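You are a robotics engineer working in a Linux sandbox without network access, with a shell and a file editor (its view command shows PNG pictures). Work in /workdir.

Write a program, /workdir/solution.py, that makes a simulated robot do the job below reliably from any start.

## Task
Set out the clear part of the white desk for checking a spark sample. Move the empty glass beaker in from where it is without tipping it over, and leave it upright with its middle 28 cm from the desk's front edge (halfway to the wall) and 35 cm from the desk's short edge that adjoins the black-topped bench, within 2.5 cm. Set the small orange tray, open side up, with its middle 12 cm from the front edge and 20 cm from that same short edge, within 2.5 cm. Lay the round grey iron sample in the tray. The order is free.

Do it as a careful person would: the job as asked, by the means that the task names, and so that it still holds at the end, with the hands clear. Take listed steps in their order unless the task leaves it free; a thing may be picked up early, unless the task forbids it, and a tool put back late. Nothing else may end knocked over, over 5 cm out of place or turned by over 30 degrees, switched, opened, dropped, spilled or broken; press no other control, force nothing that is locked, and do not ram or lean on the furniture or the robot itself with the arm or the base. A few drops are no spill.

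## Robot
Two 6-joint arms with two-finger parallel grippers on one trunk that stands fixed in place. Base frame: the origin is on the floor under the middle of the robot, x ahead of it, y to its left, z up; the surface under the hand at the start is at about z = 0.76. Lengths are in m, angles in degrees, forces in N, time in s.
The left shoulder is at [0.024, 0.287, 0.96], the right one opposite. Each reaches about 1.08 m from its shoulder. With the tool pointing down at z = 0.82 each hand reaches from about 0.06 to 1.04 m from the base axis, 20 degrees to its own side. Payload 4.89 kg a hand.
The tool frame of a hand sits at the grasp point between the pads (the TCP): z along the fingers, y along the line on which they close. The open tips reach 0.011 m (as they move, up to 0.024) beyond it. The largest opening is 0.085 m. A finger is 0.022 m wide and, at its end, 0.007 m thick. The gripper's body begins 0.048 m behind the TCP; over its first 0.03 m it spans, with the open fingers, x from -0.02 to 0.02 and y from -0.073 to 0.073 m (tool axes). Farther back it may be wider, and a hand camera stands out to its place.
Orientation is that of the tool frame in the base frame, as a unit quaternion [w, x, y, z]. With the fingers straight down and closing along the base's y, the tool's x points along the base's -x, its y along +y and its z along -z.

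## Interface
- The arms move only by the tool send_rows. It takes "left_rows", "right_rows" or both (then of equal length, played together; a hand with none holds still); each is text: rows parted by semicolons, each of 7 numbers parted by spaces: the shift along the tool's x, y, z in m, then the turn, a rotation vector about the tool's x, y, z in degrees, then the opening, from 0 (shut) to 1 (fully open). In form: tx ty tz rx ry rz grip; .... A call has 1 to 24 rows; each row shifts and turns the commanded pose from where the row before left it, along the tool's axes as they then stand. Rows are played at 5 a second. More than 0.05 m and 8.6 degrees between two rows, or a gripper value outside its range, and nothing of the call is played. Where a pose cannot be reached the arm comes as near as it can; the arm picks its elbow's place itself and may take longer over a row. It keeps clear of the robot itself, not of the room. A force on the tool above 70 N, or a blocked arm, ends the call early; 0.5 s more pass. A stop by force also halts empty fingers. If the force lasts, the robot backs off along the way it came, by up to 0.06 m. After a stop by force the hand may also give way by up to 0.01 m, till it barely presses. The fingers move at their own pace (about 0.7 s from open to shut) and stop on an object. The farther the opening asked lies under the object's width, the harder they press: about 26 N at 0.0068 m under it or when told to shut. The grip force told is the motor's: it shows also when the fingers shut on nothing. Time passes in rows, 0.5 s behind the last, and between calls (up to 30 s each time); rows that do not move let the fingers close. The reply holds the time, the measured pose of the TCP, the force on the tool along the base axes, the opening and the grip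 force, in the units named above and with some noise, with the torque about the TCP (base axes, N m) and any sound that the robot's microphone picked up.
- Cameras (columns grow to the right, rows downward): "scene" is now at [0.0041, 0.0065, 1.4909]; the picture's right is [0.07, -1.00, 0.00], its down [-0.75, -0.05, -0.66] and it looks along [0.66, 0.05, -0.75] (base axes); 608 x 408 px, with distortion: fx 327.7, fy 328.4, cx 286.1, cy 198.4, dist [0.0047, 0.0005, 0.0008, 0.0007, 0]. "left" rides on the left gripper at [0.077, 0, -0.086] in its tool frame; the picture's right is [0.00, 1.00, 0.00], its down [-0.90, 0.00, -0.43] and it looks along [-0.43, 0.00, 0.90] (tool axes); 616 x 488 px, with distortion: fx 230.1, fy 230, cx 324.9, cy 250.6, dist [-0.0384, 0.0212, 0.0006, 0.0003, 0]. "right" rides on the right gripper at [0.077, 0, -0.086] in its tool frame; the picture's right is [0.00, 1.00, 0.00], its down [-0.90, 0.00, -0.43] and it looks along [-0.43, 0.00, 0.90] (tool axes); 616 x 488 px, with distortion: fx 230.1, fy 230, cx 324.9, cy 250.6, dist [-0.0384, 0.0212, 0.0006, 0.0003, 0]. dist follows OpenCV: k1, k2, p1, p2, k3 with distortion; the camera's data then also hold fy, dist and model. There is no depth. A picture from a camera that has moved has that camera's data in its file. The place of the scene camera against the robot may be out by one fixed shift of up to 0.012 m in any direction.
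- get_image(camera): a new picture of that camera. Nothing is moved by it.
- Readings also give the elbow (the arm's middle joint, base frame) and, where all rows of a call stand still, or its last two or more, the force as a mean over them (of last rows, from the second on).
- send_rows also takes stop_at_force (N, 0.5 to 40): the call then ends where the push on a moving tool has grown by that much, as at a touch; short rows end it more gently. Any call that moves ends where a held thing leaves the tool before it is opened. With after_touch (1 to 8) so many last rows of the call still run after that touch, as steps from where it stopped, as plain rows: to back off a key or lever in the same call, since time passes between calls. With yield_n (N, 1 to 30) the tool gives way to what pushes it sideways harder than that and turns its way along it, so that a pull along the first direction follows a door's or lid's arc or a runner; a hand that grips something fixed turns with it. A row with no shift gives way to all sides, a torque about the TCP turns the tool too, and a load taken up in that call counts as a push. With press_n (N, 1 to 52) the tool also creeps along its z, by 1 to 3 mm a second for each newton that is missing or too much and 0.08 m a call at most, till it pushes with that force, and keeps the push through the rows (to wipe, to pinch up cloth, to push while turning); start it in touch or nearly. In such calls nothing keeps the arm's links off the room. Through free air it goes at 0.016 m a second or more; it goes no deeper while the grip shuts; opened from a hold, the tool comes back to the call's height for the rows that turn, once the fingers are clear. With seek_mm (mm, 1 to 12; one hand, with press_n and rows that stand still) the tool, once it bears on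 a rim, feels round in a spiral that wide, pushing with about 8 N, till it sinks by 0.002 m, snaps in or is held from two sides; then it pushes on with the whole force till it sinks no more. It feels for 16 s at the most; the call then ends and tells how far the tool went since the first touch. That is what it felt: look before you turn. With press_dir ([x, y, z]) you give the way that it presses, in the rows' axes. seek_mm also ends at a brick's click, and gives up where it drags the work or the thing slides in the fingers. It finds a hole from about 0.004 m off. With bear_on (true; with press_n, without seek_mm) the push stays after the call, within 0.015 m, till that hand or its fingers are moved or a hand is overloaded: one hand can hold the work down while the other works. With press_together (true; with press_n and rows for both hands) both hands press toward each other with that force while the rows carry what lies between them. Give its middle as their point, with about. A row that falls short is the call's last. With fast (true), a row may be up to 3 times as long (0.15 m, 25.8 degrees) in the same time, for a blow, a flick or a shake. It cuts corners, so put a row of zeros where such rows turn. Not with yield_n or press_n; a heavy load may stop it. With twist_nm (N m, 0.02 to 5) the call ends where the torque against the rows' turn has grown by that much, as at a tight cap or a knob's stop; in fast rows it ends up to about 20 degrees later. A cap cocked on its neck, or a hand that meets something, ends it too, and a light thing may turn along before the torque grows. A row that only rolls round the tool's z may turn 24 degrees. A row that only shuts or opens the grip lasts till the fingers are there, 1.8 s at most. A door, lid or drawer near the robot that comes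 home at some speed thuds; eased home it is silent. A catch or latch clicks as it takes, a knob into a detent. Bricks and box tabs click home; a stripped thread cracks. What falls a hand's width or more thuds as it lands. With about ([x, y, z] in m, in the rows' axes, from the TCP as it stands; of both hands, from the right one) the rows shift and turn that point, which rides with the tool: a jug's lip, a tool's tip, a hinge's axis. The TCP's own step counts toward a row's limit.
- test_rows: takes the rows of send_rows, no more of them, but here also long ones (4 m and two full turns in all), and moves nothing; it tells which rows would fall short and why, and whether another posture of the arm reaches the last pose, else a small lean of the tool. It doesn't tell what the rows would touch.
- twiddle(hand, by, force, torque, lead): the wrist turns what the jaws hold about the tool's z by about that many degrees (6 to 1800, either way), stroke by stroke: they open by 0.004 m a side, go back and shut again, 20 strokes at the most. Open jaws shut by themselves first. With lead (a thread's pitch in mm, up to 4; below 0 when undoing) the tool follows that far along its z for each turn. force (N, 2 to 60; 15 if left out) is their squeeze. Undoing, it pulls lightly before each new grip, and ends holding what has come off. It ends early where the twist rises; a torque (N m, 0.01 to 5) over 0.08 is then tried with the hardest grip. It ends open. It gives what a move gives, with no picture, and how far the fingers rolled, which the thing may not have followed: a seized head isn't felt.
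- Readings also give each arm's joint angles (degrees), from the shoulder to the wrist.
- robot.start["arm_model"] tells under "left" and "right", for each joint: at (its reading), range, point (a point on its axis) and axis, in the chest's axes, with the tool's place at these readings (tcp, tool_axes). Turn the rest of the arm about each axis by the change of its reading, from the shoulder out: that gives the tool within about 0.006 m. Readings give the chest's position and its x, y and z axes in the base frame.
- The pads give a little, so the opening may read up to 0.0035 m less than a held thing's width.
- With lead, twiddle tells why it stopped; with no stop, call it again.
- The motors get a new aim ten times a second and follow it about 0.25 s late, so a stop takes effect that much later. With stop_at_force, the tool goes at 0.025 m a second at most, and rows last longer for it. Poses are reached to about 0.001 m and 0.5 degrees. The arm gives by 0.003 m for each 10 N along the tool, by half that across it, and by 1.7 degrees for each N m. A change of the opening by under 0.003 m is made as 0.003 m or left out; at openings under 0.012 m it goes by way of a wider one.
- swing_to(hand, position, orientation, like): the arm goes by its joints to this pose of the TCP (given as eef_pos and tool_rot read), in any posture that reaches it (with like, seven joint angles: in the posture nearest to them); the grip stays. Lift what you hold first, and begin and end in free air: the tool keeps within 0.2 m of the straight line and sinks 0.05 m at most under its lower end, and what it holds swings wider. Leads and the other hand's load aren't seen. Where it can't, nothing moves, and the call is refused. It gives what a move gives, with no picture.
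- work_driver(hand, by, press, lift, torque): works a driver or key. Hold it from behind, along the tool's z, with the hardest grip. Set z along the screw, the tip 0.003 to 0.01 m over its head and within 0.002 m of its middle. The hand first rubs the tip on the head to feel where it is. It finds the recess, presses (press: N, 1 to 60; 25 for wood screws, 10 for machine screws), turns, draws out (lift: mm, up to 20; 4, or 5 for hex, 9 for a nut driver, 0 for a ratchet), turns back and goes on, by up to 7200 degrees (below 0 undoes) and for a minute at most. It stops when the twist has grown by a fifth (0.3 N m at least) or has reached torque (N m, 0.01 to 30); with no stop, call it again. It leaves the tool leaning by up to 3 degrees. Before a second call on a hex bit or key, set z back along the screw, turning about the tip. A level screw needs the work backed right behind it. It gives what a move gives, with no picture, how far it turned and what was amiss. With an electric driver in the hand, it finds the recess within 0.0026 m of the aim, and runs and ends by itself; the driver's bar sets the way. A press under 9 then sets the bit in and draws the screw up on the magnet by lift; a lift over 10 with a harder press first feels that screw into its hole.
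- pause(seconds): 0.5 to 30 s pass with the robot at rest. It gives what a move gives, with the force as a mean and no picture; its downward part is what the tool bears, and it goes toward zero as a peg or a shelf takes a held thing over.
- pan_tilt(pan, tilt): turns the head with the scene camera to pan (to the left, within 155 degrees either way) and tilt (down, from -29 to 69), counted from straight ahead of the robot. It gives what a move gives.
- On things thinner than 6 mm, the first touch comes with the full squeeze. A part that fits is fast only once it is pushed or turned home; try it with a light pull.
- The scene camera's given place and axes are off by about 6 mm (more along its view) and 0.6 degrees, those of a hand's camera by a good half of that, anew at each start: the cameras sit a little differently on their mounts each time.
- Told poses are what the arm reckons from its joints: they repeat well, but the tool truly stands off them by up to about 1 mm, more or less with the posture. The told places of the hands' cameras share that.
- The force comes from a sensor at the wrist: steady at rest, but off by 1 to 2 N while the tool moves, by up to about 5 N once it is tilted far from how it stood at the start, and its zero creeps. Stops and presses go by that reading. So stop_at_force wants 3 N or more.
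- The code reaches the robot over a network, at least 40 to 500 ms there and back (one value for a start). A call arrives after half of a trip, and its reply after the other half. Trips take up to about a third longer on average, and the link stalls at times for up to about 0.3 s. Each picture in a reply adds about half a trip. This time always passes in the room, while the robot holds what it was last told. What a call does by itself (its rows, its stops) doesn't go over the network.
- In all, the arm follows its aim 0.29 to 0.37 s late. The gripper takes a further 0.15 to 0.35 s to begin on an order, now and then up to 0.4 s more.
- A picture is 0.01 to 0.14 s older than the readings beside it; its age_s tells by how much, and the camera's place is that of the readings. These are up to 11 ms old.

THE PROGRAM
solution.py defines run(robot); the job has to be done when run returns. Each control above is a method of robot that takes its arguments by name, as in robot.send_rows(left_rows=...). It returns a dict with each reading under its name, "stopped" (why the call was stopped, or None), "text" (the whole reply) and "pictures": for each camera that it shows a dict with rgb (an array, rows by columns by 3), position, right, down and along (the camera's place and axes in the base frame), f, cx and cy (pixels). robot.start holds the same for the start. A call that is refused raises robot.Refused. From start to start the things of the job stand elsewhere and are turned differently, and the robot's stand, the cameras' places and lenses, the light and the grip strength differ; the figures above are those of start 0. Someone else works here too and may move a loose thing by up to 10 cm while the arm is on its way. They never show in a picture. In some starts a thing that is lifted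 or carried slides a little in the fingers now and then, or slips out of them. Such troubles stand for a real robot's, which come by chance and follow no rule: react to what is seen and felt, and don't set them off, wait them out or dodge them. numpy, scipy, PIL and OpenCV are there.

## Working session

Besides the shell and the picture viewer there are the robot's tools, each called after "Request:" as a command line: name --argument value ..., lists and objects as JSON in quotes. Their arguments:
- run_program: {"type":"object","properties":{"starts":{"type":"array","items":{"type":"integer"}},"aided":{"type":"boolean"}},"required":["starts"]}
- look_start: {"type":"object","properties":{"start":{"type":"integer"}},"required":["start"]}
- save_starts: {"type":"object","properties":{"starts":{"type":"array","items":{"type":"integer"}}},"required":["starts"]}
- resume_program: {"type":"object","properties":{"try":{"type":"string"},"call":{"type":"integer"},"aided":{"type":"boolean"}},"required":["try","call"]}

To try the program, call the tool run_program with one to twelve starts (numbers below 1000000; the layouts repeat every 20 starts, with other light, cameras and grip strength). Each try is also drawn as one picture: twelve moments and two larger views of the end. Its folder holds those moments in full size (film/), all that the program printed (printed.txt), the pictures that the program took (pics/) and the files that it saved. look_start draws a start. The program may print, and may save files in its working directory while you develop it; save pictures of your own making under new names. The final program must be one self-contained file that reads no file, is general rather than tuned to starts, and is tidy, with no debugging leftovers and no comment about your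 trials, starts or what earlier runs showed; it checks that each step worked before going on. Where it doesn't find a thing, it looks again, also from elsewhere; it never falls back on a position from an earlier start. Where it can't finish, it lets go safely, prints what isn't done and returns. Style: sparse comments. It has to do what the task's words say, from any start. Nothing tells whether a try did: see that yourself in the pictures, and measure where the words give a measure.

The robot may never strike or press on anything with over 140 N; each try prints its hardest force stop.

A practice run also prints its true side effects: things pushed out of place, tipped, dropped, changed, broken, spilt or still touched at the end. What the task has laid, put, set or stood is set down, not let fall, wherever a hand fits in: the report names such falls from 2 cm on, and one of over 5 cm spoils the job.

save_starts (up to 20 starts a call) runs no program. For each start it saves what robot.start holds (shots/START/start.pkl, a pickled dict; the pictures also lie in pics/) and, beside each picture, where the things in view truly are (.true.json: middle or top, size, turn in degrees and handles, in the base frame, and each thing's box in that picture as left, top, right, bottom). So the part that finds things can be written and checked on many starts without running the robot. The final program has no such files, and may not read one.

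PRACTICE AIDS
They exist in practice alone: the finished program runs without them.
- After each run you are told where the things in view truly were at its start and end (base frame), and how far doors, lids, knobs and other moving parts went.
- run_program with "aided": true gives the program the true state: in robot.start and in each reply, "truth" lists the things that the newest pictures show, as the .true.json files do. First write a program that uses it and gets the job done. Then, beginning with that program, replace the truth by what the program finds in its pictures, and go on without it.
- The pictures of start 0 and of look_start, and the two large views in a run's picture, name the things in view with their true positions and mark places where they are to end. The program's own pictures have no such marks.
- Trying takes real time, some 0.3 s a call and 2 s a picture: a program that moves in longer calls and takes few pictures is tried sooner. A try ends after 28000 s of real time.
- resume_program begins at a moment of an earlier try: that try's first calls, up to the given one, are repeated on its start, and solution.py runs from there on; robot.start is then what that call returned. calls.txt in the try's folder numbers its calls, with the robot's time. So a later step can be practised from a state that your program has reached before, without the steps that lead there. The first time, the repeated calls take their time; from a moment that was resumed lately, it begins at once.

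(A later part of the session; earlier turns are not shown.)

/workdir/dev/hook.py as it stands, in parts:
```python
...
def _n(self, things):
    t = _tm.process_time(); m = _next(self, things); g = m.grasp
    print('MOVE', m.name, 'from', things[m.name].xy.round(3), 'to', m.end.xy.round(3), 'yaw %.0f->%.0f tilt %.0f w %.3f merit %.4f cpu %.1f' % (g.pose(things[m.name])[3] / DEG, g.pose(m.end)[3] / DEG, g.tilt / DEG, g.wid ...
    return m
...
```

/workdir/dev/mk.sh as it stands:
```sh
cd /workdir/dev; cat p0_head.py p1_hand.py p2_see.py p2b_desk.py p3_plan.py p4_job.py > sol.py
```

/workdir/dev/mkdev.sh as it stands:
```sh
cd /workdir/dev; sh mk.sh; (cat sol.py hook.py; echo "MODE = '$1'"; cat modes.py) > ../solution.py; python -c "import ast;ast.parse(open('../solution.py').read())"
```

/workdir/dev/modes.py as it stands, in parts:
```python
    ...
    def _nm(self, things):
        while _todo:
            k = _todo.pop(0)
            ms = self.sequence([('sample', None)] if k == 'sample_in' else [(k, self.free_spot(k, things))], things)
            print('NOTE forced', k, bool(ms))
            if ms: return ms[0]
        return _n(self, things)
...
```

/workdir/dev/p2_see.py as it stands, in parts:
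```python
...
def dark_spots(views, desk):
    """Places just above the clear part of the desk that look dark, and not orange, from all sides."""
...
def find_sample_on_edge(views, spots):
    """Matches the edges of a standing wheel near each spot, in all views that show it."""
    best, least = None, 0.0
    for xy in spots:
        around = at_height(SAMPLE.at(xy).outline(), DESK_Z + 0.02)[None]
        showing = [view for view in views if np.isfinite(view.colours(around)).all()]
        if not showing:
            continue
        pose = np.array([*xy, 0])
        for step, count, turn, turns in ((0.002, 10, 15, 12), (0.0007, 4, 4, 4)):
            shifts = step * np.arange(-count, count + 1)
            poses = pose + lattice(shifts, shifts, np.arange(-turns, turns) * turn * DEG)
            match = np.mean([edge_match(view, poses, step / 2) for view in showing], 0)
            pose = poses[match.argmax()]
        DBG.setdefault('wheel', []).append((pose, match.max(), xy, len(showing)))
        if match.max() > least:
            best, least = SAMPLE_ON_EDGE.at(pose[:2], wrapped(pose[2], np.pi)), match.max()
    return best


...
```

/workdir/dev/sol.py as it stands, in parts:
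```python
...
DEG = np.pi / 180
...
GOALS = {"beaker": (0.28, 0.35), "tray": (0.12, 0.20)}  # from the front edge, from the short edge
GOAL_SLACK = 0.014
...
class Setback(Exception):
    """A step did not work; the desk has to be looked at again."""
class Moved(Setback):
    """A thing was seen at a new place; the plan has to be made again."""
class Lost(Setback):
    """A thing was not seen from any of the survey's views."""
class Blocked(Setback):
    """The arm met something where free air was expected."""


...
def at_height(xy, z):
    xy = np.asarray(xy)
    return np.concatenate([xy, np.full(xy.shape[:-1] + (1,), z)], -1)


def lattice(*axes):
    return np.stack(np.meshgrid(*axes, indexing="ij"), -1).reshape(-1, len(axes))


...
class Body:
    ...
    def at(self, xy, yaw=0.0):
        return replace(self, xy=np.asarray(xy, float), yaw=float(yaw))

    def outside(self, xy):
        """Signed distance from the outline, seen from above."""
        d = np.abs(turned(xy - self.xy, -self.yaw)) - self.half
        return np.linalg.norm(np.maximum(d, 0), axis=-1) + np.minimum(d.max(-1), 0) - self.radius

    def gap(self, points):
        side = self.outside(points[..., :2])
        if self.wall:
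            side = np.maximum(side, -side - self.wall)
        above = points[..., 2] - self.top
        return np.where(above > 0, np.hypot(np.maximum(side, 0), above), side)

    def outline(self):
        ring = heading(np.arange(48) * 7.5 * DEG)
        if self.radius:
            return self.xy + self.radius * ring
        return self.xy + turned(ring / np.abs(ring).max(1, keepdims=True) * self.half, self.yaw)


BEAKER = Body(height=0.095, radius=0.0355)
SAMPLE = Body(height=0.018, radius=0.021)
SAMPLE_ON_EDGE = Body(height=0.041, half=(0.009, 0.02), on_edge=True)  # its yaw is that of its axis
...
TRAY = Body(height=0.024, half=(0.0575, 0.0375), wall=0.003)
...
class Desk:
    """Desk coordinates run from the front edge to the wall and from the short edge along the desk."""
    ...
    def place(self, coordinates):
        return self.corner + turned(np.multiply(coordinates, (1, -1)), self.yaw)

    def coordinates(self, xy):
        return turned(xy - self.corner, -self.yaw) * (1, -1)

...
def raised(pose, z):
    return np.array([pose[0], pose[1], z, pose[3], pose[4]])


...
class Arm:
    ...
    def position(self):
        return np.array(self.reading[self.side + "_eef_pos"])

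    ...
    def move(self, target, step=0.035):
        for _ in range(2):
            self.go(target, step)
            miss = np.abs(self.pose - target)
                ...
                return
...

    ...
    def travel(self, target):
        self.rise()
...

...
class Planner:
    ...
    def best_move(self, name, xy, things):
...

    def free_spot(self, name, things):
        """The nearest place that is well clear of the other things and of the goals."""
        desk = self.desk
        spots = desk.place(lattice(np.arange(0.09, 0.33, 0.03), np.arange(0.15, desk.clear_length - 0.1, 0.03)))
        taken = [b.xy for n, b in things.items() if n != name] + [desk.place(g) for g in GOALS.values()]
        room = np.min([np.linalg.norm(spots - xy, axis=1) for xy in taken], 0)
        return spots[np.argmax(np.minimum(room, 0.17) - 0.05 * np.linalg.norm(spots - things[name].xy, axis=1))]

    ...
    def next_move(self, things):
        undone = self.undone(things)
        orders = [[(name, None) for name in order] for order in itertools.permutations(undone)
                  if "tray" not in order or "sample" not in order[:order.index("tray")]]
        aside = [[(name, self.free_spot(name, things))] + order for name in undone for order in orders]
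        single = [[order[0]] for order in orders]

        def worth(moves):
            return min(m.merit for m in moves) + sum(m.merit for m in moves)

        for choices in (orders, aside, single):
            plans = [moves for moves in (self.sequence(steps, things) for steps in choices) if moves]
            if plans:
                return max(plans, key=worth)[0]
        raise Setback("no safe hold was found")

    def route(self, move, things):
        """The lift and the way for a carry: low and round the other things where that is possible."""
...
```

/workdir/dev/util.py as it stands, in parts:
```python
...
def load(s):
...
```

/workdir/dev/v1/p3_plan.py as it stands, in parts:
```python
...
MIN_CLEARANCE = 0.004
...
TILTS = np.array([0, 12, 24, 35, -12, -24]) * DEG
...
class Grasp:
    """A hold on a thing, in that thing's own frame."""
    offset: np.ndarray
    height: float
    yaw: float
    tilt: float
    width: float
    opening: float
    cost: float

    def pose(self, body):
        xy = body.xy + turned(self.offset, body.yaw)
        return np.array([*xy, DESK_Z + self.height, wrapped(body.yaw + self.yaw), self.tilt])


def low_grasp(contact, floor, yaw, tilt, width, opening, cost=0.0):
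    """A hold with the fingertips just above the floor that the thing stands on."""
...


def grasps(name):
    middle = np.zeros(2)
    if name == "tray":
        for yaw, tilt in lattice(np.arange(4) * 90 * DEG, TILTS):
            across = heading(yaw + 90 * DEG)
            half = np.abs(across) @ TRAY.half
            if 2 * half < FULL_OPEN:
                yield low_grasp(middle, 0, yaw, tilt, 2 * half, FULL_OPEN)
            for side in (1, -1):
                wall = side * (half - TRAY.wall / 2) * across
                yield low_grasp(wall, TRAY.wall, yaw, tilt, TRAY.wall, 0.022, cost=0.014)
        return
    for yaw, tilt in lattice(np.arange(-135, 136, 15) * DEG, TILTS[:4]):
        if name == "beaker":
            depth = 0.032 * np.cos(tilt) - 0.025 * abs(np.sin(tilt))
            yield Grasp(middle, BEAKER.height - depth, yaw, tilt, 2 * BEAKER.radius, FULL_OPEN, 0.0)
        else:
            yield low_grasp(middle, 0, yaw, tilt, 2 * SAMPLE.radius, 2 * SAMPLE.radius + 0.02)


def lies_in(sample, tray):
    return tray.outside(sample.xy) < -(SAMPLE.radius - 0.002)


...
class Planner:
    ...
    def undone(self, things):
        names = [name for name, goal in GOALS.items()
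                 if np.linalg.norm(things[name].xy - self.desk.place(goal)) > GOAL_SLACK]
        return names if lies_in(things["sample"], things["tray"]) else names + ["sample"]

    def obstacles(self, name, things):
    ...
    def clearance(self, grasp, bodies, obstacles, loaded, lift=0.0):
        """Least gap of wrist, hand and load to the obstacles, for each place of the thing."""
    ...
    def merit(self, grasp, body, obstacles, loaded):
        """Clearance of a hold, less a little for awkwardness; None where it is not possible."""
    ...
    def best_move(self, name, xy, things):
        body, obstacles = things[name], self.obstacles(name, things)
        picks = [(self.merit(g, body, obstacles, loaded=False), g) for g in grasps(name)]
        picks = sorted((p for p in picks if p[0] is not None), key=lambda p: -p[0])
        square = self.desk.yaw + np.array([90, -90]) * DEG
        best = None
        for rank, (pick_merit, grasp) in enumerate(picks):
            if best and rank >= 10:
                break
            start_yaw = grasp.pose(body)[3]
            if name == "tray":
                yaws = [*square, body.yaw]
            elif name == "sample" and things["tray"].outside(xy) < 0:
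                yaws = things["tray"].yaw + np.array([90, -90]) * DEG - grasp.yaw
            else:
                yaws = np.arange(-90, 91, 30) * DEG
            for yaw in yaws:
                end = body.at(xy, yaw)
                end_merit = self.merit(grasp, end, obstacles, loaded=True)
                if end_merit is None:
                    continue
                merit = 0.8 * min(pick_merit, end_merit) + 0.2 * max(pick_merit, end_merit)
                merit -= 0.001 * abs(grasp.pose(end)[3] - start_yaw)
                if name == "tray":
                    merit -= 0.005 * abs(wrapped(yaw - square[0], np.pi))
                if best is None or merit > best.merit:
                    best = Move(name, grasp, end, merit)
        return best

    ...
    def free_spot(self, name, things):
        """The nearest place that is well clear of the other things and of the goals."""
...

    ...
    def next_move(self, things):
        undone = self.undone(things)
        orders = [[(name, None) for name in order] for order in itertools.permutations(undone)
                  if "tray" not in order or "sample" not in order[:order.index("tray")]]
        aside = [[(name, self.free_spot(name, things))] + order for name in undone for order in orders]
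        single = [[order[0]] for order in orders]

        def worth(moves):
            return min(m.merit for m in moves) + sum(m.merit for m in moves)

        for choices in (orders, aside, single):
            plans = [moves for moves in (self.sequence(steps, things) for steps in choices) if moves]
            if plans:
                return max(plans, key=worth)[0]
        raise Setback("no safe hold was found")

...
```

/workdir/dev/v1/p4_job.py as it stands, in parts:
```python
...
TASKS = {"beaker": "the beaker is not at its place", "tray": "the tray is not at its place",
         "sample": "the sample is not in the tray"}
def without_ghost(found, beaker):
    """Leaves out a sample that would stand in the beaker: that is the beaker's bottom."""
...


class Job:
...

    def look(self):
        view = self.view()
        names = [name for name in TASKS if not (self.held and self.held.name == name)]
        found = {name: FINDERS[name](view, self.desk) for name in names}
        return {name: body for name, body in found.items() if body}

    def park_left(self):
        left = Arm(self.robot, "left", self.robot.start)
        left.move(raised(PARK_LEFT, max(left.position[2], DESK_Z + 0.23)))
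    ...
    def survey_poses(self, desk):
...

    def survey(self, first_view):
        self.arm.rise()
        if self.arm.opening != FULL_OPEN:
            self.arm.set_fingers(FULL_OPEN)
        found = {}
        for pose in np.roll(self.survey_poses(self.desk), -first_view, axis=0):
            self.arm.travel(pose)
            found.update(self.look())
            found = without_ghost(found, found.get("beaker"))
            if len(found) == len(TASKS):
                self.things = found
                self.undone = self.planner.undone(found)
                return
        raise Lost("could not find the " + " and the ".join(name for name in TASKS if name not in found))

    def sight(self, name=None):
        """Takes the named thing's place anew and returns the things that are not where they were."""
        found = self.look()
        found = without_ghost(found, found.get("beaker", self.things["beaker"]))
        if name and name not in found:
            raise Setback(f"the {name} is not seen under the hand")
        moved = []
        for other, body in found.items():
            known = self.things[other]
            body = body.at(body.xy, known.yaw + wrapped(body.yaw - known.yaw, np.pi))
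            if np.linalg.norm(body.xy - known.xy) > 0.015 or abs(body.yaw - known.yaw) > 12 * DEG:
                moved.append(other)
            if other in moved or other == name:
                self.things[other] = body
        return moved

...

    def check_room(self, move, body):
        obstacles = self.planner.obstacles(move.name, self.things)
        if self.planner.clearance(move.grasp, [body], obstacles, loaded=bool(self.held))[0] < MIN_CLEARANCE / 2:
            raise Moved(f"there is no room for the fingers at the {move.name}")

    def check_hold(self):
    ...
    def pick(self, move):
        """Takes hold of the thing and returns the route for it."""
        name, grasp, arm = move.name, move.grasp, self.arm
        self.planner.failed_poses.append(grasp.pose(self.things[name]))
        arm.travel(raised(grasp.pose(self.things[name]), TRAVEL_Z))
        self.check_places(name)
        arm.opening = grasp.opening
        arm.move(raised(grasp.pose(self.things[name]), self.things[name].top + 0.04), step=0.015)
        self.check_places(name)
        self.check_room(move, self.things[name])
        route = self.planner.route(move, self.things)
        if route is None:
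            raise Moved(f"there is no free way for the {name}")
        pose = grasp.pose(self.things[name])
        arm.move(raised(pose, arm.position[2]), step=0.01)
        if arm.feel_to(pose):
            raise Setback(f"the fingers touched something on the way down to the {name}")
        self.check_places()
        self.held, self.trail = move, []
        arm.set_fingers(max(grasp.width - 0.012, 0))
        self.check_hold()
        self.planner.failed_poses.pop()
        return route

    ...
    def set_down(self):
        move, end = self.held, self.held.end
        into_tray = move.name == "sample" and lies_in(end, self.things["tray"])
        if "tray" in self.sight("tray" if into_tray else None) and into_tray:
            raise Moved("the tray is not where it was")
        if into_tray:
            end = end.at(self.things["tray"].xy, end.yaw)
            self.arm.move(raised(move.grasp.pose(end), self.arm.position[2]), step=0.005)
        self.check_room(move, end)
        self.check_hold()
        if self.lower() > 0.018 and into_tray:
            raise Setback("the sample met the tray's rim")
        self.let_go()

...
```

```bash
cd /workdir/dev; python - <<'E'
def sub(f,*pairs):
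    s=open(f).read()
    for a,b in pairs:
        assert s.count(a)==1,(f,a,s.count(a));s=s.replace(a,b)
    open(f,'w').write(s)
sub('p2_see.py',("best, least = None, 0.0","best, least = None, 0.66"))
sub('p3_plan.py',
("""    opening: float
    cost: float

""","""    opening: float
    cost: float
    release: "Grasp" = None  # the same hold, tilted so far that the thing comes to lie flat

"""),
("""def grasps(name):
    middle = np.zeros(2)
""","""def grasps_on_edge():
    \"\"\"Across its round side the sample can be turned flat; by its faces it can only be taken out of a corner.\"\"\"
    middle, width = np.zeros(2), 2 * SAMPLE.radius
    for yaw, tilt in lattice([0, np.pi], TILTS[1:]):
        hold, release = (low_grasp(middle, 0.006, yaw, t, width, width + 0.022)
                         for t in (tilt, -np.sign(tilt) * TILTS.max()))
        yield replace(hold, release=release, cost=-0.015 * abs(tilt))
    for yaw, tilt in lattice([np.pi / 2, -np.pi / 2], TILTS):
        yield low_grasp(middle, TRAY.height, yaw, tilt, SAMPLE.height, SAMPLE.height + 0.024, cost=0.03)


def grasps(name):
    middle = np.zeros(2)
"""),
("return tray.outside(sample.xy) < -(SAMPLE.radius - 0.002)","return not sample.on_edge and tray.outside(sample.xy) < -(SAMPLE.radius - 0.002)"),
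("""                 if np.linalg.norm(things[name].xy - self.desk.place(goal)) > GOAL_SLACK]
        return names if lies_in(things["sample"], things["tray"]) else names + ["sample"]
""","""                 if name not in things or np.linalg.norm(things[name].xy - self.desk.place(goal)) > GOAL_SLACK]
        laid = "sample" in things and "tray" in things and lies_in(things["sample"], things["tray"])
        return names if laid else names + ["sample"]
"""),
("""        picks = [(self.merit(g, body, obstacles, loaded=False), g) for g in grasps(name)]
""","""        holds = grasps_on_edge() if body.on_edge else grasps(name)
        picks = [(self.merit(g, body, obstacles, loaded=False), g) for g in holds]
"""),
("yaws = np.arange(-90, 91, 30) * DEG","yaws = body.yaw + np.arange(-90, 91, 30) * DEG"),
("end_merit = self.merit(grasp, end, obstacles, loaded=True)","end_merit = self.merit(grasp.release or grasp, end, obstacles, loaded=True)"),
("""        single = [[order[0]] for order in orders]
""","""        single = [[order[0]] for order in orders]
        lay_flat = [[("sample", self.free_spot("sample", things))]]
"""),
("for choices in (orders, aside, single):",'for choices in [lay_flat] if things["sample"].on_edge else [orders, aside, single]:'))
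sub('p4_job.py',
("""    def look(self):
        view = self.view()
""","""    def look(self, view):
"""),
("""        found = {}
        for pose in np.roll(self.survey_poses(self.desk), -first_view, axis=0):
            self.arm.travel(pose)
            found.update(self.look())
            found = without_ghost(found, found.get("beaker"))
            if len(found) == len(TASKS):
                self.things = found
                self.undone = self.planner.undone(found)
                return
        raise Lost("could not find the " + " and the ".join(name for name in TASKS if name not in found))
""","""        found, views = {}, []
        for pose in np.roll(self.survey_poses(self.desk), -first_view, axis=0):
            self.arm.travel(pose)
            views.append(self.view())
            found.update(self.look(views[-1]))
            found = without_ghost(found, found.get("beaker"))
            if len(found) == len(TASKS):
                break
        if "sample" not in found and (wheel := find_sample_on_edge(views, dark_spots(views, self.desk))):
            found["sample"] = wheel
        self.undone = self.planner.undone(found)
        if len(found) < len(TASKS):
            raise Lost("could not find the " + " and the ".join(name for name in TASKS if name not in found))
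        self.things = found
"""),
("""        found = self.look()
        found = without_ghost(found, found.get("beaker", self.things["beaker"]))
""","""        view = self.view()
        found = self.look(view)
        found = without_ghost(found, found.get("beaker", self.things["beaker"]))
        if name == "sample" and (self.things[name].on_edge or name not in found):
            if wheel := find_sample_on_edge([view], [self.things[name].xy]):
                found[name] = wheel
"""),
("""            if np.linalg.norm(body.xy - known.xy) > 0.015 or abs(body.yaw - known.yaw) > 12 * DEG:
""","""            shifted = np.linalg.norm(body.xy - known.xy) > 0.015 or abs(body.yaw - known.yaw) > 12 * DEG
            if shifted or body.on_edge != known.on_edge:
"""),
("""    def check_room(self, move, body):
        obstacles = self.planner.obstacles(move.name, self.things)
        if self.planner.clearance(move.grasp, [body], obstacles, loaded=bool(self.held))[0] < MIN_CLEARANCE / 2:
            raise Moved(f"there is no room for the fingers at the {move.name}")
""","""    def check_room(self, name, grasp, body):
        obstacles = self.planner.obstacles(name, self.things)
        if self.planner.clearance(grasp, [body], obstacles, loaded=bool(self.held))[0] < MIN_CLEARANCE / 2:
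            raise Moved(f"there is no room for the fingers at the {name}")
"""),
("self.check_room(move, self.things[name])","self.check_room(name, grasp, self.things[name])"),
("""        self.check_room(move, end)
""","""        self.check_room(move.name, move.grasp.release or move.grasp, end)
        if move.grasp.release:
            move.grasp, self.trail = move.grasp.release, []
            self.arm.move(raised(move.grasp.pose(end), self.arm.position[2]), step=0.01)
"""))
sub('hook.py',("print('MOVE', m.name,","print('NOTE' if things[m.name].on_edge else 'MOVE', m.name,"))
E
grep -h '^ *#.* w 0.04[0-9]* [1-9][0-9]' ../runs/0{08,09,17,20}_*/trace.txt | sed 's/.* w \(0.04[0-9]*\) .*/\1/' | cut -c1-5 | sort | uniq -c | tr '\n' ' '; sh mkdev.sh 'edge'
```

```text
      6 0.040     177 0.041 
```

Request:
run_program --starts '[14,9,0,3]' --aided true

```text
start 14: the program ran to its end; ended at 340 s after 162 calls; force stops 0; side effects: none; picture: runs/021_start14/film.png
truly, at the start (base frame, m): lab beaker middle [0.595, -0.151, 0.807], turned -171.0 degrees; spectrometer desk top top [0.72, -0.01, 0.76], turned -90.0 degrees; small sample tray middle [0.789, -0.212, 0.772], turned -90.0 degrees; spark sample middle [0.743, 0.085, 0.769], turned 23.0 degrees; bench cloth middle [0.513, 0.568, 0.901], its own corners [[0.4, 0.657, 0.901], [0.422, 0.461, 0.901], [0.619, 0.482, 0.901], [0.597, 0.678, 0.901]], 100% lying open
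truly, at the end (base frame, m): lab beaker middle [0.771, -0.002, 0.807], turned -172.0 degrees; spectrometer desk top top [0.72, -0.01, 0.76], turned -90.0 degrees; small sample tray middle [0.608, 0.149, 0.772], turned -90.0 degrees; spark sample middle [0.61, 0.15, 0.773], turned -81.0 degrees; bench cloth middle [0.513, 0.568, 0.901], its own corners [[0.4, 0.657, 0.901], [0.422, 0.461, 0.901], [0.619, 0.482, 0.901], [0.597, 0.678, 0.901]], 100% lying open; metallurgical microscope photo button middle [0.485, 0.798, 0.946], slid to -0.0 (shut 0.0, open 0.004)
truly, parts that move: focus knob turns from 0 (shut) to 270 (open) degrees: 0 at the start, 0 to 0 on the way, 0 at the end; metallurgical microscope power switch turns from 0 (shut) to 24 (open) degrees: -0 at the start, -0 to -0 on the way, -0 at the end; metallurgical microscope photo button slides from 0 (shut) to 4 (open) mm: -0 at the start, -0 to -0 on the way, -0 at the end
Trying again: the sample is not where it was.
NOTE stood [0.613 0.074] axis -100 off tray 0.018
Trying again: forced on edge.
NOTE sample from [0.61  0.074] to [ 0.579 -0.042] yaw -11->-11 tilt 0 w 0.018 merit -0.0232 cpu 0.1
Trying again: the sample is not where it was.
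NOTE sample from [ 0.576 -0.041] to [ 0.579 -0.042] yaw 79->79 tilt 35 w 0.042 merit 0.0156 cpu 0.1
Done: beaker and tray stand at their places and the sample lies in the tray.

start 9: the program ran to its end; ended at 900 s after 401 calls; force stops 0; side effects: none; picture: runs/021_start9/film.png
truly, at the start (base frame, m): lab beaker middle [0.573, -0.266, 0.807], turned -154.0 degrees; spectrometer desk top top [0.67, -0.01, 0.76], turned -90.0 degrees; small sample tray middle [0.844, -0.175, 0.772], turned -90.0 degrees; spark sample middle [0.511, -0.103, 0.769], turned 11.0 degrees; keyboard middle [0.61, -0.59, 0.773], turned -87.0 degrees; flat monitor middle [0.86, -0.65, 0.92], turned -93.0 degrees; bench cloth middle [0.463, 0.568, 0.901], its own corners [[0.35, 0.657, 0.901], [0.372, 0.461, 0.901], [0.569, 0.482, 0.901], [0.547, 0.678, 0.901]], 100% lying open
truly, at the end (base frame, m): lab beaker middle [0.719, -0.002, 0.807], turned -153.0 degrees; spectrometer desk top top [0.67, -0.01, 0.76], turned -90.0 degrees; small sample tray middle [0.557, 0.147, 0.772], turned -90.0 degrees; spark sample middle [0.603, 0.228, 0.78], turned -50.0 degrees; bench cloth middle [0.463, 0.568, 0.901], its own corners [[0.35, 0.657, 0.901], [0.372, 0.461, 0.901], [0.569, 0.482, 0.901], [0.547, 0.678, 0.901]], 100% lying open; focus knob middle [0.51, 0.71, 0.948], turned to 0.0 degrees (shut 0.0, open 270.0)
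truly, parts that move: focus knob turns from 0 (shut) to 270 (open) degrees: 0 at the start, 0 to 0 on the way, 0 at the end
Trying again: the tray is not where it was.
NOTE stood [0.603 0.227] axis -103 off tray 0.024
Trying again: forced on edge.
Trying again: the sample is not where it was.
Trying again: no safe hold was found.
Trying again: no safe hold was found.
Trying again: the sample is not where it was.
Trying again: no safe hold was found.
Trying again: the sample is not where it was.
Trying again: no safe hold was found.
Trying again: the sample is not where it was.
Trying again: no safe hold was found.
Trying again: the sample is not where it was.
Trying again: no safe hold was found.
Trying again: no safe hold was found.
Trying again: no safe hold was found.
Trying again: no safe hold was found.
Trying again: no safe hold was found.
Trying again: no safe hold was found.
Trying again: no safe hold was found.
Trying again: no safe hold was found.
Trying again: no safe hold was found.
Trying again: no safe hold was found.
Trying again: no safe hold was found.
Trying again: the sample is not where it was.
Trying again: no safe hold was found.
Trying again: the sample is not where it was.
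Trying again: no safe hold was found.
Trying again: the sample is not where it was.
Not finished (too many tries): the sample is not in the tray.

start 0: the program ran to its end; ended at 292 s after 135 calls; force stops 0; side effects: none; picture: runs/021_start0/film.png
truly, at the start (base frame, m): lab beaker middle [0.559, -0.265, 0.807], turned -169.0 degrees; spectrometer desk top top [0.72, -0.01, 0.76], turned -90.0 degrees; small sample tray middle [0.866, -0.041, 0.772], turned -90.0 degrees; spark sample middle [0.649, -0.155, 0.769], turned -151.0 degrees; bench cloth middle [0.513, 0.568, 0.901], its own corners [[0.4, 0.657, 0.901], [0.422, 0.461, 0.901], [0.619, 0.482, 0.901], [0.597, 0.678, 0.901]], 100% lying open
truly, at the end (base frame, m): lab beaker middle [0.774, -0.002, 0.807], turned -170.0 degrees; spectrometer desk top top [0.72, -0.01, 0.76], turned -90.0 degrees; small sample tray middle [0.612, 0.146, 0.772], turned -90.0 degrees; spark sample middle [0.613, 0.146, 0.773], turned -175.0 degrees; bench cloth middle [0.513, 0.568, 0.901], its own corners [[0.4, 0.657, 0.901], [0.422, 0.461, 0.901], [0.619, 0.482, 0.901], [0.597, 0.678, 0.901]], 100% lying open; metallurgical microscope power switch middle [0.485, 0.75, 0.941], turned to -0.0 degrees (shut 0.0, open 24.0)
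truly, parts that move: focus knob turns from 0 (shut) to 270 (open) degrees: 0 at the start, 0 to 0 on the way, 0 at the end; metallurgical microscope power switch turns from 0 (shut) to 24 (open) degrees: -0 at the start, -0 to -0 on the way, -0 at the end
NOTE stood [0.658 0.057] axis -94 off tray 0.032
Trying again: forced on edge.
NOTE sample from [0.66  0.054] to [ 0.582 -0.043] yaw 86->86 tilt -12 w 0.042 merit 0.0139 cpu 0.1
Trying again: stopped in row 6 (right hand): the held thing left the tool; the commanded pose is now the measu
Done: beaker and tray stand at their places and the sample lies in the tray.

start 3: the program ran to its end; ended at 324 s after 161 calls; force stops 0; side effects: none; picture: runs/021_start3/film.png
truly, at the start (base frame, m): lab beaker middle [0.723, -0.185, 0.807], turned 137.0 degrees; spectrometer desk top top [0.72, -0.01, 0.76], turned -90.0 degrees; small sample tray middle [0.831, -0.19, 0.772], turned -90.0 degrees; spark sample middle [0.605, -0.173, 0.769], turned 176.0 degrees
truly, at the end (base frame, m): lab beaker middle [0.774, -0.004, 0.807], turned 136.0 degrees; spectrometer desk top top [0.72, -0.01, 0.76], turned -90.0 degrees; small sample tray middle [0.612, 0.148, 0.772], turned -90.0 degrees; spark sample middle [0.612, 0.148, 0.773], turned -28.0 degrees; bench cloth middle [0.513, 0.568, 0.901], its own corners [[0.4, 0.657, 0.901], [0.422, 0.461, 0.901], [0.619, 0.482, 0.901], [0.597, 0.678, 0.901]], 100% lying open; metallurgical microscope power switch middle [0.485, 0.75, 0.941], turned to -0.0 degrees (shut 0.0, open 24.0); metallurgical microscope photo button middle [0.485, 0.798, 0.946], slid to -0.0 (shut 0.0, open 0.004)
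truly, parts that move: metallurgical microscope power switch turns from 0 (shut) to 24 (open) degrees: -0 at the start, -0 to -0 on the way, -0 at the end; metallurgical microscope photo button slides from 0 (shut) to 4 (open) mm: -0 at the start, -0 to -0 on the way, -0 at the end
NOTE stood [0.585 0.078] axis -90 off tray 0.015
Trying again: forced on edge.
NOTE sample from [0.585 0.08 ] to [ 0.581 -0.041] yaw 0->0 tilt -12 w 0.018 merit -0.0228 cpu 0.1
Trying again: the sample is not where it was.
NOTE sample from [ 0.593 -0.041] to [ 0.581 -0.041] yaw -86->-86 tilt 24 w 0.042 merit 0.0154 cpu 0.1
Done: beaker and tray stand at their places and the sample lies in the tray.
```

```bash
cd /workdir/dev; grep -A70 'forced on edge' ../runs/021_start9/trace.txt | grep 'seen.*sample\|Trying' | cut -c1-120 | head -8; grep DESK ../runs/021_start9/trace.txt; for s in 14 3; do grep -A400 'NOTE sample' ../runs/021_start$s/trace.txt | grep 'seen.*sample\|Trying\|NOTE' | cut -c1-120 | head -12; done; cat > t_pl.py <<'E'
from util import *
import sol as S
d,_=load(9)
class Rb: start=d
arm=S.Arm(Rb,'right',d);desk=S.Desk(np.array([.441,.349]),0.,.708);P=S.Planner(arm,desk)
th=dict(beaker=S.BEAKER.at([.72,-.002]),tray=S.TRAY.at([.557,.147],np.pi/2),sample=S.SAMPLE_ON_EDGE.at([.603,.228],77*S.DEG))
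if __name__=='__main__':
    ob=P.obstacles('sample',th)
    for g in S.grasps_on_edge():
        p=g.pose(th['sample'])
        if abs(p[3])<S.YAW_LIMIT: print('yaw %.0f tilt %.0f w %.3f'%(p[3]/S.DEG,p[4]/S.DEG,g.width),P.merit(g,th['sample'],ob,False),[round(float(P.clearance(g,[th['sample']],[o],False)[0]),3) for o in ob[:4]])
    xy=P.free_spot('sample',th);m=P.best_move('sample',xy,th);print(xy,m and (m.grasp.pose(th['sample']),m.grasp.pose(m.end),P.route(m,th)))
E
python t_pl.py
```

```text
Trying again: forced on edge.
     seen tray [0.5562 0.1464] -90 sample [0.6044 0.2293] 0
Trying again: the sample is not where it was.
Trying again: no safe hold was found.
Trying again: no safe hold was found.
     seen tray [0.556  0.1461] -90 sample [0.6033 0.2289] 0
Trying again: the sample is not where it was.
Trying again: no safe hold was found.
DESK [0.4381 0.3479] -0.06 0.706 mount [-1.   1.1 -1.9]
NOTE sample from [0.61  0.074] to [ 0.579 -0.042] yaw -11->-11 tilt 0 w 0.018 merit -0.0232 cpu 0.1
     seen tray [0.6081 0.1492] -90 sample [ 0.577  -0.0402] 0
Trying again: the sample is not where it was.
NOTE sample from [ 0.576 -0.041] to [ 0.579 -0.042] yaw 79->79 tilt 35 w 0.042 merit 0.0156 cpu 0.1
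     seen beaker [ 0.7693 -0.0022] 0 tray [0.6091 0.1512] 89 sample [ 0.5771 -0.0432] 0
     seen sample [ 0.5788 -0.0426] 0
     seen tray [0.608  0.1491] -90 sample [ 0.5786 -0.0418] 0
     seen tray [0.6096 0.149 ] 90 sample [ 0.5784 -0.0428] 0
     seen sample [ 0.5798 -0.0426] 0
     seen sample [ 0.58   -0.0426] 0
     seen tray [0.6085 0.149 ] -90 sample [0.6095 0.1501] 0
NOTE sample from [0.585 0.08 ] to [ 0.581 -0.041] yaw 0->0 tilt -12 w 0.018 merit -0.0228 cpu 0.1
     seen sample [ 0.5963 -0.0467] 0
Trying again: the sample is not where it was.
NOTE sample from [ 0.593 -0.041] to [ 0.581 -0.041] yaw -86->-86 tilt 24 w 0.042 merit 0.0154 cpu 0.1
     seen tray [0.6144 0.1499] 89 sample [ 0.5815 -0.0486] 0
     seen sample [ 0.5827 -0.0492] 0
     seen tray [0.614  0.1486] 89 sample [ 0.5812 -0.0492] 0
     seen sample [ 0.5816 -0.0496] 0
     seen sample [ 0.5813 -0.0492] 0
     seen beaker [ 0.7738 -0.0028] 0 tray [0.6143 0.1499] 89 sample [0.6146 0.1518] 0
yaw 77 tilt 12 w 0.042 0.017849638985592345 [0.116, 0.019, 0.324, 0.083]
yaw 77 tilt 24 w 0.042 0.01746067198755186 [0.102, 0.018, 0.329, 0.101]
yaw 77 tilt 35 w 0.042 0.017278261551721016 [0.095, 0.017, 0.332, 0.101]
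yaw 77 tilt -12 w 0.042 None [0.157, 0.02, 0.302, 0.043]
yaw 77 tilt -24 w 0.042 None [0.18, 0.02, 0.282, 0.024]
yaw -103 tilt 12 w 0.042 None [0.157, 0.02, 0.302, 0.001]
yaw -103 tilt 24 w 0.042 None [0.18, 0.02, 0.282, -0.011]
yaw -103 tilt 35 w 0.042 None [0.19, 0.02, 0.263, -0.018]
yaw -103 tilt -12 w 0.042 0.01739585338007382 [0.116, 0.019, 0.324, 0.041]
yaw -103 tilt -24 w 0.042 0.017006886382033334 [0.102, 0.018, 0.329, 0.066]
yaw -13 tilt 0 w 0.018 -0.02457966876576157 [0.152, 0.006, 0.321, 0.043]
yaw -13 tilt 12 w 0.018 -0.027139864885603833 [0.161, 0.006, 0.36, 0.039]
yaw -13 tilt 24 w 0.018 -0.029791762268077993 [0.17, 0.005, 0.379, 0.036]
yaw -13 tilt 35 w 0.018 -0.032282216088646155 [0.179, 0.005, 0.379, 0.033]
yaw -13 tilt -12 w 0.018 -0.02481329709424306 [0.144, 0.008, 0.276, 0.048]
yaw -13 tilt -24 w 0.018 None [0.132, 0.009, 0.231, 0.052]
[0.741 0.199] (array([ 0.60233061,  0.22510053,  0.79361195, -1.79768913, -0.20943951]), array([ 0.74389947,  0.19833061,  0.79361195, -0.2268928 , -0.20943951]), None)
```

```bash
cd /workdir/dev; cat > subs.py <<'E'
def sub(f,*pairs):
    s=open(f).read()
    for a,b in pairs:
        assert s.count(a)==1,(f,a,s.count(a));s=s.replace(a,b)
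    open(f,'w').write(s)
E
python - <<'E'
from subs import sub
sub('p3_plan.py',
("""                end_merit = self.merit(grasp.release or grasp, end, obstacles, loaded=True)
                if end_merit is None:
                    continue
                merit = 0.8 * min(pick_merit, end_merit) + 0.2 * max(pick_merit, end_merit)
""","""                merits = [pick_merit] + [self.merit(g, end, obstacles, True) for g in (grasp, grasp.release) if g]
                if None in merits:
                    continue
                merit = 0.8 * min(merits) + 0.2 * max(merits)
"""),
("""    def free_spot(self, name, things):
        \"\"\"The nearest place that""","""    def free_spot(self, name, things, near):
        \"\"\"The nearest place that"""),
("np.linalg.norm(spots - things[name].xy, axis=1))]","np.linalg.norm(spots - near, axis=1))]"),
("self.free_spot(name, things))] + order","self.free_spot(name, things, things[name].xy))] + order"),
("""        lay_flat = [[("sample", self.free_spot("sample", things))]]
""","""        lay_flat = [[("sample", self.free_spot("sample", things, near))]
                    for near in (things["sample"].xy, self.desk.place((0.15, 0.45)))]
"""),
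('raise Setback("no safe hold was found")','raise Blocked("no safe hold was found")'))
sub('p0_head.py',("The arm met something where free air was expected.","The arm met something, or there is no free way for it."))
sub('modes.py',("self.free_spot(k, things)","self.free_spot(k, things, things[k].xy)"))
E
sh mk.sh; cat > t_pl2.py <<'E'
from util import *
import sol as S,collections
from multiprocessing import Pool
d,_=load(9)
class Rb: start=d
def one(seed):
    rng=np.random.default_rng(seed);arm=S.Arm(Rb,'right',d)
    desk=S.Desk(np.array([rng.choice([.441,.491,.541]),rng.choice([.349,.299])]),0.,.708);P=S.Planner(arm,desk)
    tray=S.TRAY.at(desk.place(S.GOALS['tray']),np.pi/2)
    while 1:
        w=S.SAMPLE_ON_EDGE.at(tray.xy+rng.uniform(-1,1,2)*(.09,.11),rng.uniform(-1.57,1.57))
        if tray.gap(S.at_height(w.outline(),.76)).min()>.001: break
    bk=S.BEAKER.at(desk.place(S.GOALS['beaker'] if seed%3 else (rng.uniform(.06,.3),rng.uniform(.42,.62))))
    th=dict(beaker=bk,tray=tray,sample=w);out=[]
    for k in range(3):
        try: m=P.next_move(th)
        except S.Setback: out.append('none');break
        out.append('turn' if m.grasp.release else 'faces')
        if m.grasp.release: break
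        th['sample']=m.end
    return tuple(out),tray.outside(w.xy)<0,desk.corner,desk.coordinates(w.xy).round(3),round(w.yaw/S.DEG)
if __name__=='__main__':
    r=Pool(2).map(one,range(400));print(collections.Counter((x[0],bool(x[1])) for x in r))
    for x in [x for x in r if x[0][-1]!='turn'][:10]: print(x)
E
time python t_pl2.py
```

```text
Counter({(('turn',), False): 216, (('faces', 'turn'), False): 144, (('faces', 'turn'), True): 39, (('turn',), True): 1})
real	2m43.655s
user	5m2.740s
sys	0m2.041s
```

```bash
cd /workdir/dev; sh mkdev.sh 'edge'
```

```text
(no output)
```

Request:
run_program --starts '[9,7,12,17,18]' --aided true

```text
start 9: the program ran to its end; ended at 333 s after 162 calls; force stops 0; side effects: none; picture: runs/022_start9/film.png
truly, at the start (base frame, m): lab beaker middle [0.573, -0.266, 0.807], turned -154.0 degrees; spectrometer desk top top [0.67, -0.01, 0.76], turned -90.0 degrees; small sample tray middle [0.844, -0.175, 0.772], turned -90.0 degrees; spark sample middle [0.511, -0.103, 0.769], turned 11.0 degrees; keyboard middle [0.61, -0.59, 0.773], turned -87.0 degrees; flat monitor middle [0.86, -0.65, 0.92], turned -93.0 degrees; bench cloth middle [0.463, 0.568, 0.901], its own corners [[0.35, 0.657, 0.901], [0.372, 0.461, 0.901], [0.569, 0.482, 0.901], [0.547, 0.678, 0.901]], 100% lying open
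truly, at the end (base frame, m): lab beaker middle [0.719, -0.001, 0.807], turned -153.0 degrees; spectrometer desk top top [0.67, -0.01, 0.76], turned -90.0 degrees; small sample tray middle [0.558, 0.148, 0.772], turned -90.0 degrees; spark sample middle [0.558, 0.148, 0.773], turned -80.0 degrees; bench cloth middle [0.463, 0.568, 0.901], its own corners [[0.35, 0.657, 0.901], [0.372, 0.461, 0.901], [0.569, 0.482, 0.901], [0.547, 0.678, 0.901]], 100% lying open; focus knob middle [0.51, 0.71, 0.948], turned to 0.0 degrees (shut 0.0, open 270.0)
truly, parts that move: focus knob turns from 0 (shut) to 270 (open) degrees: 0 at the start, 0 to 0 on the way, 0 at the end
NOTE stood [0.546 0.059] axis -51 off tray 0.033
Trying again: forced on edge.
NOTE sample from [0.545 0.059] to [ 0.528 -0.042] yaw 45->45 tilt 12 w 0.018 merit -0.0226 cpu 0.1
NOTE sample from [ 0.526 -0.041] to [ 0.528 -0.042] yaw -41->-41 tilt 35 w 0.042 merit 0.0163 cpu 0.2
Trying again: stopped in row 13 (right hand): the held thing left the tool; the commanded pose is now the meas
Done: beaker and tray stand at their places and the sample lies in the tray.

start 7: the program ran to its end; ended at 473 s after 213 calls; force stops 0; side effects: none; picture: runs/022_start7/film.png
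truly, at the start (base frame, m): lab beaker middle [0.746, -0.214, 0.807], turned -106.0 degrees; spectrometer desk top top [0.67, -0.06, 0.76], turned -90.0 degrees; small sample tray middle [0.848, -0.252, 0.772], turned -90.0 degrees; spark sample middle [0.54, -0.167, 0.769], turned -59.0 degrees; flat monitor middle [0.86, -0.7, 0.92], turned -93.0 degrees; keyboard middle [0.61, -0.64, 0.773], turned -87.0 degrees; bench cloth middle [0.463, 0.518, 0.901], its own corners [[0.35, 0.607, 0.901], [0.372, 0.411, 0.901], [0.569, 0.432, 0.901], [0.547, 0.628, 0.901]], 100% lying open
truly, at the end (base frame, m): lab beaker middle [0.721, -0.051, 0.807], turned -108.0 degrees; spectrometer desk top top [0.67, -0.06, 0.76], turned -90.0 degrees; small sample tray middle [0.56, 0.096, 0.772], turned -90.0 degrees; spark sample middle [0.561, 0.096, 0.773], turned -157.0 degrees; bench cloth middle [0.463, 0.518, 0.901], its own corners [[0.35, 0.607, 0.901], [0.372, 0.411, 0.901], [0.569, 0.432, 0.901], [0.547, 0.628, 0.901]], 100% lying open; focus knob middle [0.51, 0.66, 0.948], turned to 0.0 degrees (shut 0.0, open 270.0); metallurgical microscope power switch middle [0.435, 0.7, 0.941], turned to -0.0 degrees (shut 0.0, open 24.0); metallurgical microscope photo button middle [0.435, 0.748, 0.946], slid to -0.0 (shut 0.0, open 0.004)
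truly, parts that move: dishes drawer slides from 0 (shut) to 440 (open) mm: 0 at the start, 0 to 0 on the way, 0 at the end; focus knob turns from 0 (shut) to 270 (open) degrees: 0 at the start, 0 to 0 on the way, 0 at the end; metallurgical microscope power switch turns from 0 (shut) to 24 (open) degrees: -0 at the start, -0 to -0 on the way, -0 at the end; metallurgical microscope photo button slides from 0 (shut) to 4 (open) mm: -0 at the start, -0 to -0 on the way, -0 at the end
Trying again: stopped in row 4 (right hand): the held thing left the tool; the commanded pose is now the measu
Trying again: stopped in row 4 (right hand): the held thing left the tool; the commanded pose is now the measu
NOTE stood [0.556 0.012] axis -68 off tray 0.028
Trying again: forced on edge.
NOTE sample from [0.556 0.011] to [ 0.532 -0.092] yaw 19->19 tilt 0 w 0.018 merit -0.0233 cpu 0.1
Trying again: the sample is not seen under the hand.
Trying again: the sample is not where it was.
NOTE sample from [ 0.535 -0.094] to [ 0.532 -0.092] yaw -71->-71 tilt 35 w 0.042 merit 0.0158 cpu 0.2
Trying again: the sample is not seen under the hand.
Done: beaker and tray stand at their places and the sample lies in the tray.

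start 12: the program ran to its end; ended at 303 s after 141 calls; force stops 0; side effects: none; picture: runs/022_start12/film.png
truly, at the start (base frame, m): lab beaker middle [0.606, -0.275, 0.807], turned -76.0 degrees; spectrometer desk top top [0.67, -0.01, 0.76], turned -90.0 degrees; small sample tray middle [0.8, -0.259, 0.772], turned -90.0 degrees; spark sample middle [0.602, -0.101, 0.769], turned 121.0 degrees; keyboard middle [0.61, -0.59, 0.773], turned -87.0 degrees
truly, at the end (base frame, m): lab beaker middle [0.721, -0.003, 0.807], turned -75.0 degrees; spectrometer desk top top [0.67, -0.01, 0.76], turned -90.0 degrees; small sample tray middle [0.562, 0.145, 0.772], turned -89.0 degrees; spark sample middle [0.563, 0.144, 0.773], turned -9.0 degrees; bench cloth middle [0.463, 0.568, 0.901], its own corners [[0.35, 0.657, 0.901], [0.371, 0.461, 0.901], [0.569, 0.482, 0.901], [0.547, 0.678, 0.901]], 100% lying open; focus knob middle [0.51, 0.71, 0.948], turned to 0.0 degrees (shut 0.0, open 270.0)
truly, parts that move: focus knob turns from 0 (shut) to 270 (open) degrees: 0 at the start, 0 to 0 on the way, 0 at the end; metallurgical microscope power switch turns from 0 (shut) to 24 (open) degrees: -0 at the start, -0 to -0 on the way, -0 at the end
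Trying again: stopped in row 4 (right hand): the held thing left the tool; the commanded pose is now the measu
NOTE stood [0.521 0.052] axis -100 off tray 0.034
Trying again: forced on edge.
NOTE sample from [0.517 0.052] to [ 0.532 -0.044] yaw 83->53 tilt 35 w 0.042 merit 0.0156 cpu 0.2
Done: beaker and tray stand at their places and the sample lies in the tray.

start 17: the program ran to its end; ended at 378 s after 195 calls; force stops 0; side effects: none; picture: runs/022_start17/film.png
truly, at the start (base frame, m): lab beaker middle [0.834, -0.309, 0.807], turned 74.0 degrees; spectrometer desk top top [0.77, -0.06, 0.76], turned -90.0 degrees; small sample tray middle [0.798, -0.174, 0.772], turned -90.0 degrees; spark sample middle [0.7, -0.075, 0.769], turned -163.0 degrees; bench cloth middle [0.563, 0.518, 0.901], its own corners [[0.45, 0.607, 0.901], [0.472, 0.411, 0.901], [0.669, 0.432, 0.901], [0.647, 0.628, 0.901]], 100% lying open; keyboard middle [0.71, -0.64, 0.773], turned -87.0 degrees
truly, at the end (base frame, m): lab beaker middle [0.818, -0.051, 0.807], turned 74.0 degrees; spectrometer desk top top [0.77, -0.06, 0.76], turned -90.0 degrees; small sample tray middle [0.658, 0.1, 0.772], turned -90.0 degrees; spark sample middle [0.658, 0.1, 0.773], turned 8.0 degrees; bench cloth middle [0.563, 0.518, 0.901], its own corners [[0.45, 0.607, 0.901], [0.472, 0.411, 0.901], [0.669, 0.432, 0.901], [0.647, 0.628, 0.901]], 100% lying open
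truly, parts that move: focus knob turns from 0 (shut) to 270 (open) degrees: 0 at the start, 0 to 0 on the way, 0 at the end; metallurgical microscope power switch turns from 0 (shut) to 24 (open) degrees: -0 at the start, -0 to -0 on the way, -0 at the end
Trying again: the sample is not where it was.
Trying again: stopped in row 5 (right hand): the held thing left the tool; the commanded pose is now the measu
Trying again: stopped in row 4 (right hand): the held thing left the tool; the commanded pose is now the measu
NOTE stood [0.591 0.024] axis -97 off tray 0.034
Trying again: forced on edge.
NOTE sample from [0.594 0.023] to [ 0.629 -0.09 ] yaw 86->86 tilt 35 w 0.042 merit 0.0115 cpu 0.2
Trying again: the sample is not seen under the hand.
Done: beaker and tray stand at their places and the sample lies in the tray.

start 18: the program ran to its end; ended at 342 s after 179 calls; force stops 0; side effects: none; picture: runs/022_start18/film.png
truly, at the start (base frame, m): lab beaker middle [0.649, -0.241, 0.807], turned 38.0 degrees; spectrometer desk top top [0.72, -0.01, 0.76], turned -90.0 degrees; small sample tray middle [0.542, -0.265, 0.772], turned -90.0 degrees; spark sample middle [0.627, -0.092, 0.769], turned 71.0 degrees; keyboard middle [0.66, -0.59, 0.773], turned -87.0 degrees; flat monitor middle [0.91, -0.65, 0.92], turned -93.0 degrees; bench cloth middle [0.513, 0.568, 0.901], its own corners [[0.4, 0.657, 0.901], [0.421, 0.461, 0.901], [0.619, 0.482, 0.901], [0.597, 0.678, 0.901]], 100% lying open
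truly, at the end (base frame, m): lab beaker middle [0.769, -0.002, 0.807], turned 37.0 degrees; spectrometer desk top top [0.72, -0.01, 0.76], turned -90.0 degrees; small sample tray middle [0.612, 0.149, 0.772], turned -90.0 degrees; spark sample middle [0.614, 0.148, 0.773], turned -6.0 degrees; bench cloth middle [0.513, 0.568, 0.901], its own corners [[0.4, 0.657, 0.901], [0.421, 0.461, 0.901], [0.619, 0.482, 0.901], [0.597, 0.678, 0.901]], 100% lying open; metallurgical microscope power switch middle [0.485, 0.75, 0.941], turned to -0.0 degrees (shut 0.0, open 24.0)
truly, parts that move: focus knob turns from 0 (shut) to 270 (open) degrees: 0 at the start, 0 to 0 on the way, 0 at the end; metallurgical microscope power switch turns from 0 (shut) to 24 (open) degrees: -0 at the start, -0 to -0 on the way, -0 at the end
NOTE stood [0.629 0.077] axis -88 off tray 0.014
Trying again: forced on edge.
NOTE sample from [0.625 0.077] to [ 0.582 -0.041] yaw 0->0 tilt 0 w 0.018 merit -0.0214 cpu 0.1
NOTE sample from [ 0.582 -0.043] to [ 0.582 -0.041] yaw 90->0 tilt 35 w 0.042 merit 0.0154 cpu 0.2
Trying again: the tray is not where it was.
NOTE sample from [ 0.585 -0.039] to [ 0.582 -0.041] yaw -87->-57 tilt 35 w 0.042 merit 0.0155 cpu 0.2
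Trying again: stopped in row 9 (right hand): the held thing left the tool; the commanded pose is now the measu
Done: beaker and tray stand at their places and the sample lies in the tray.
```

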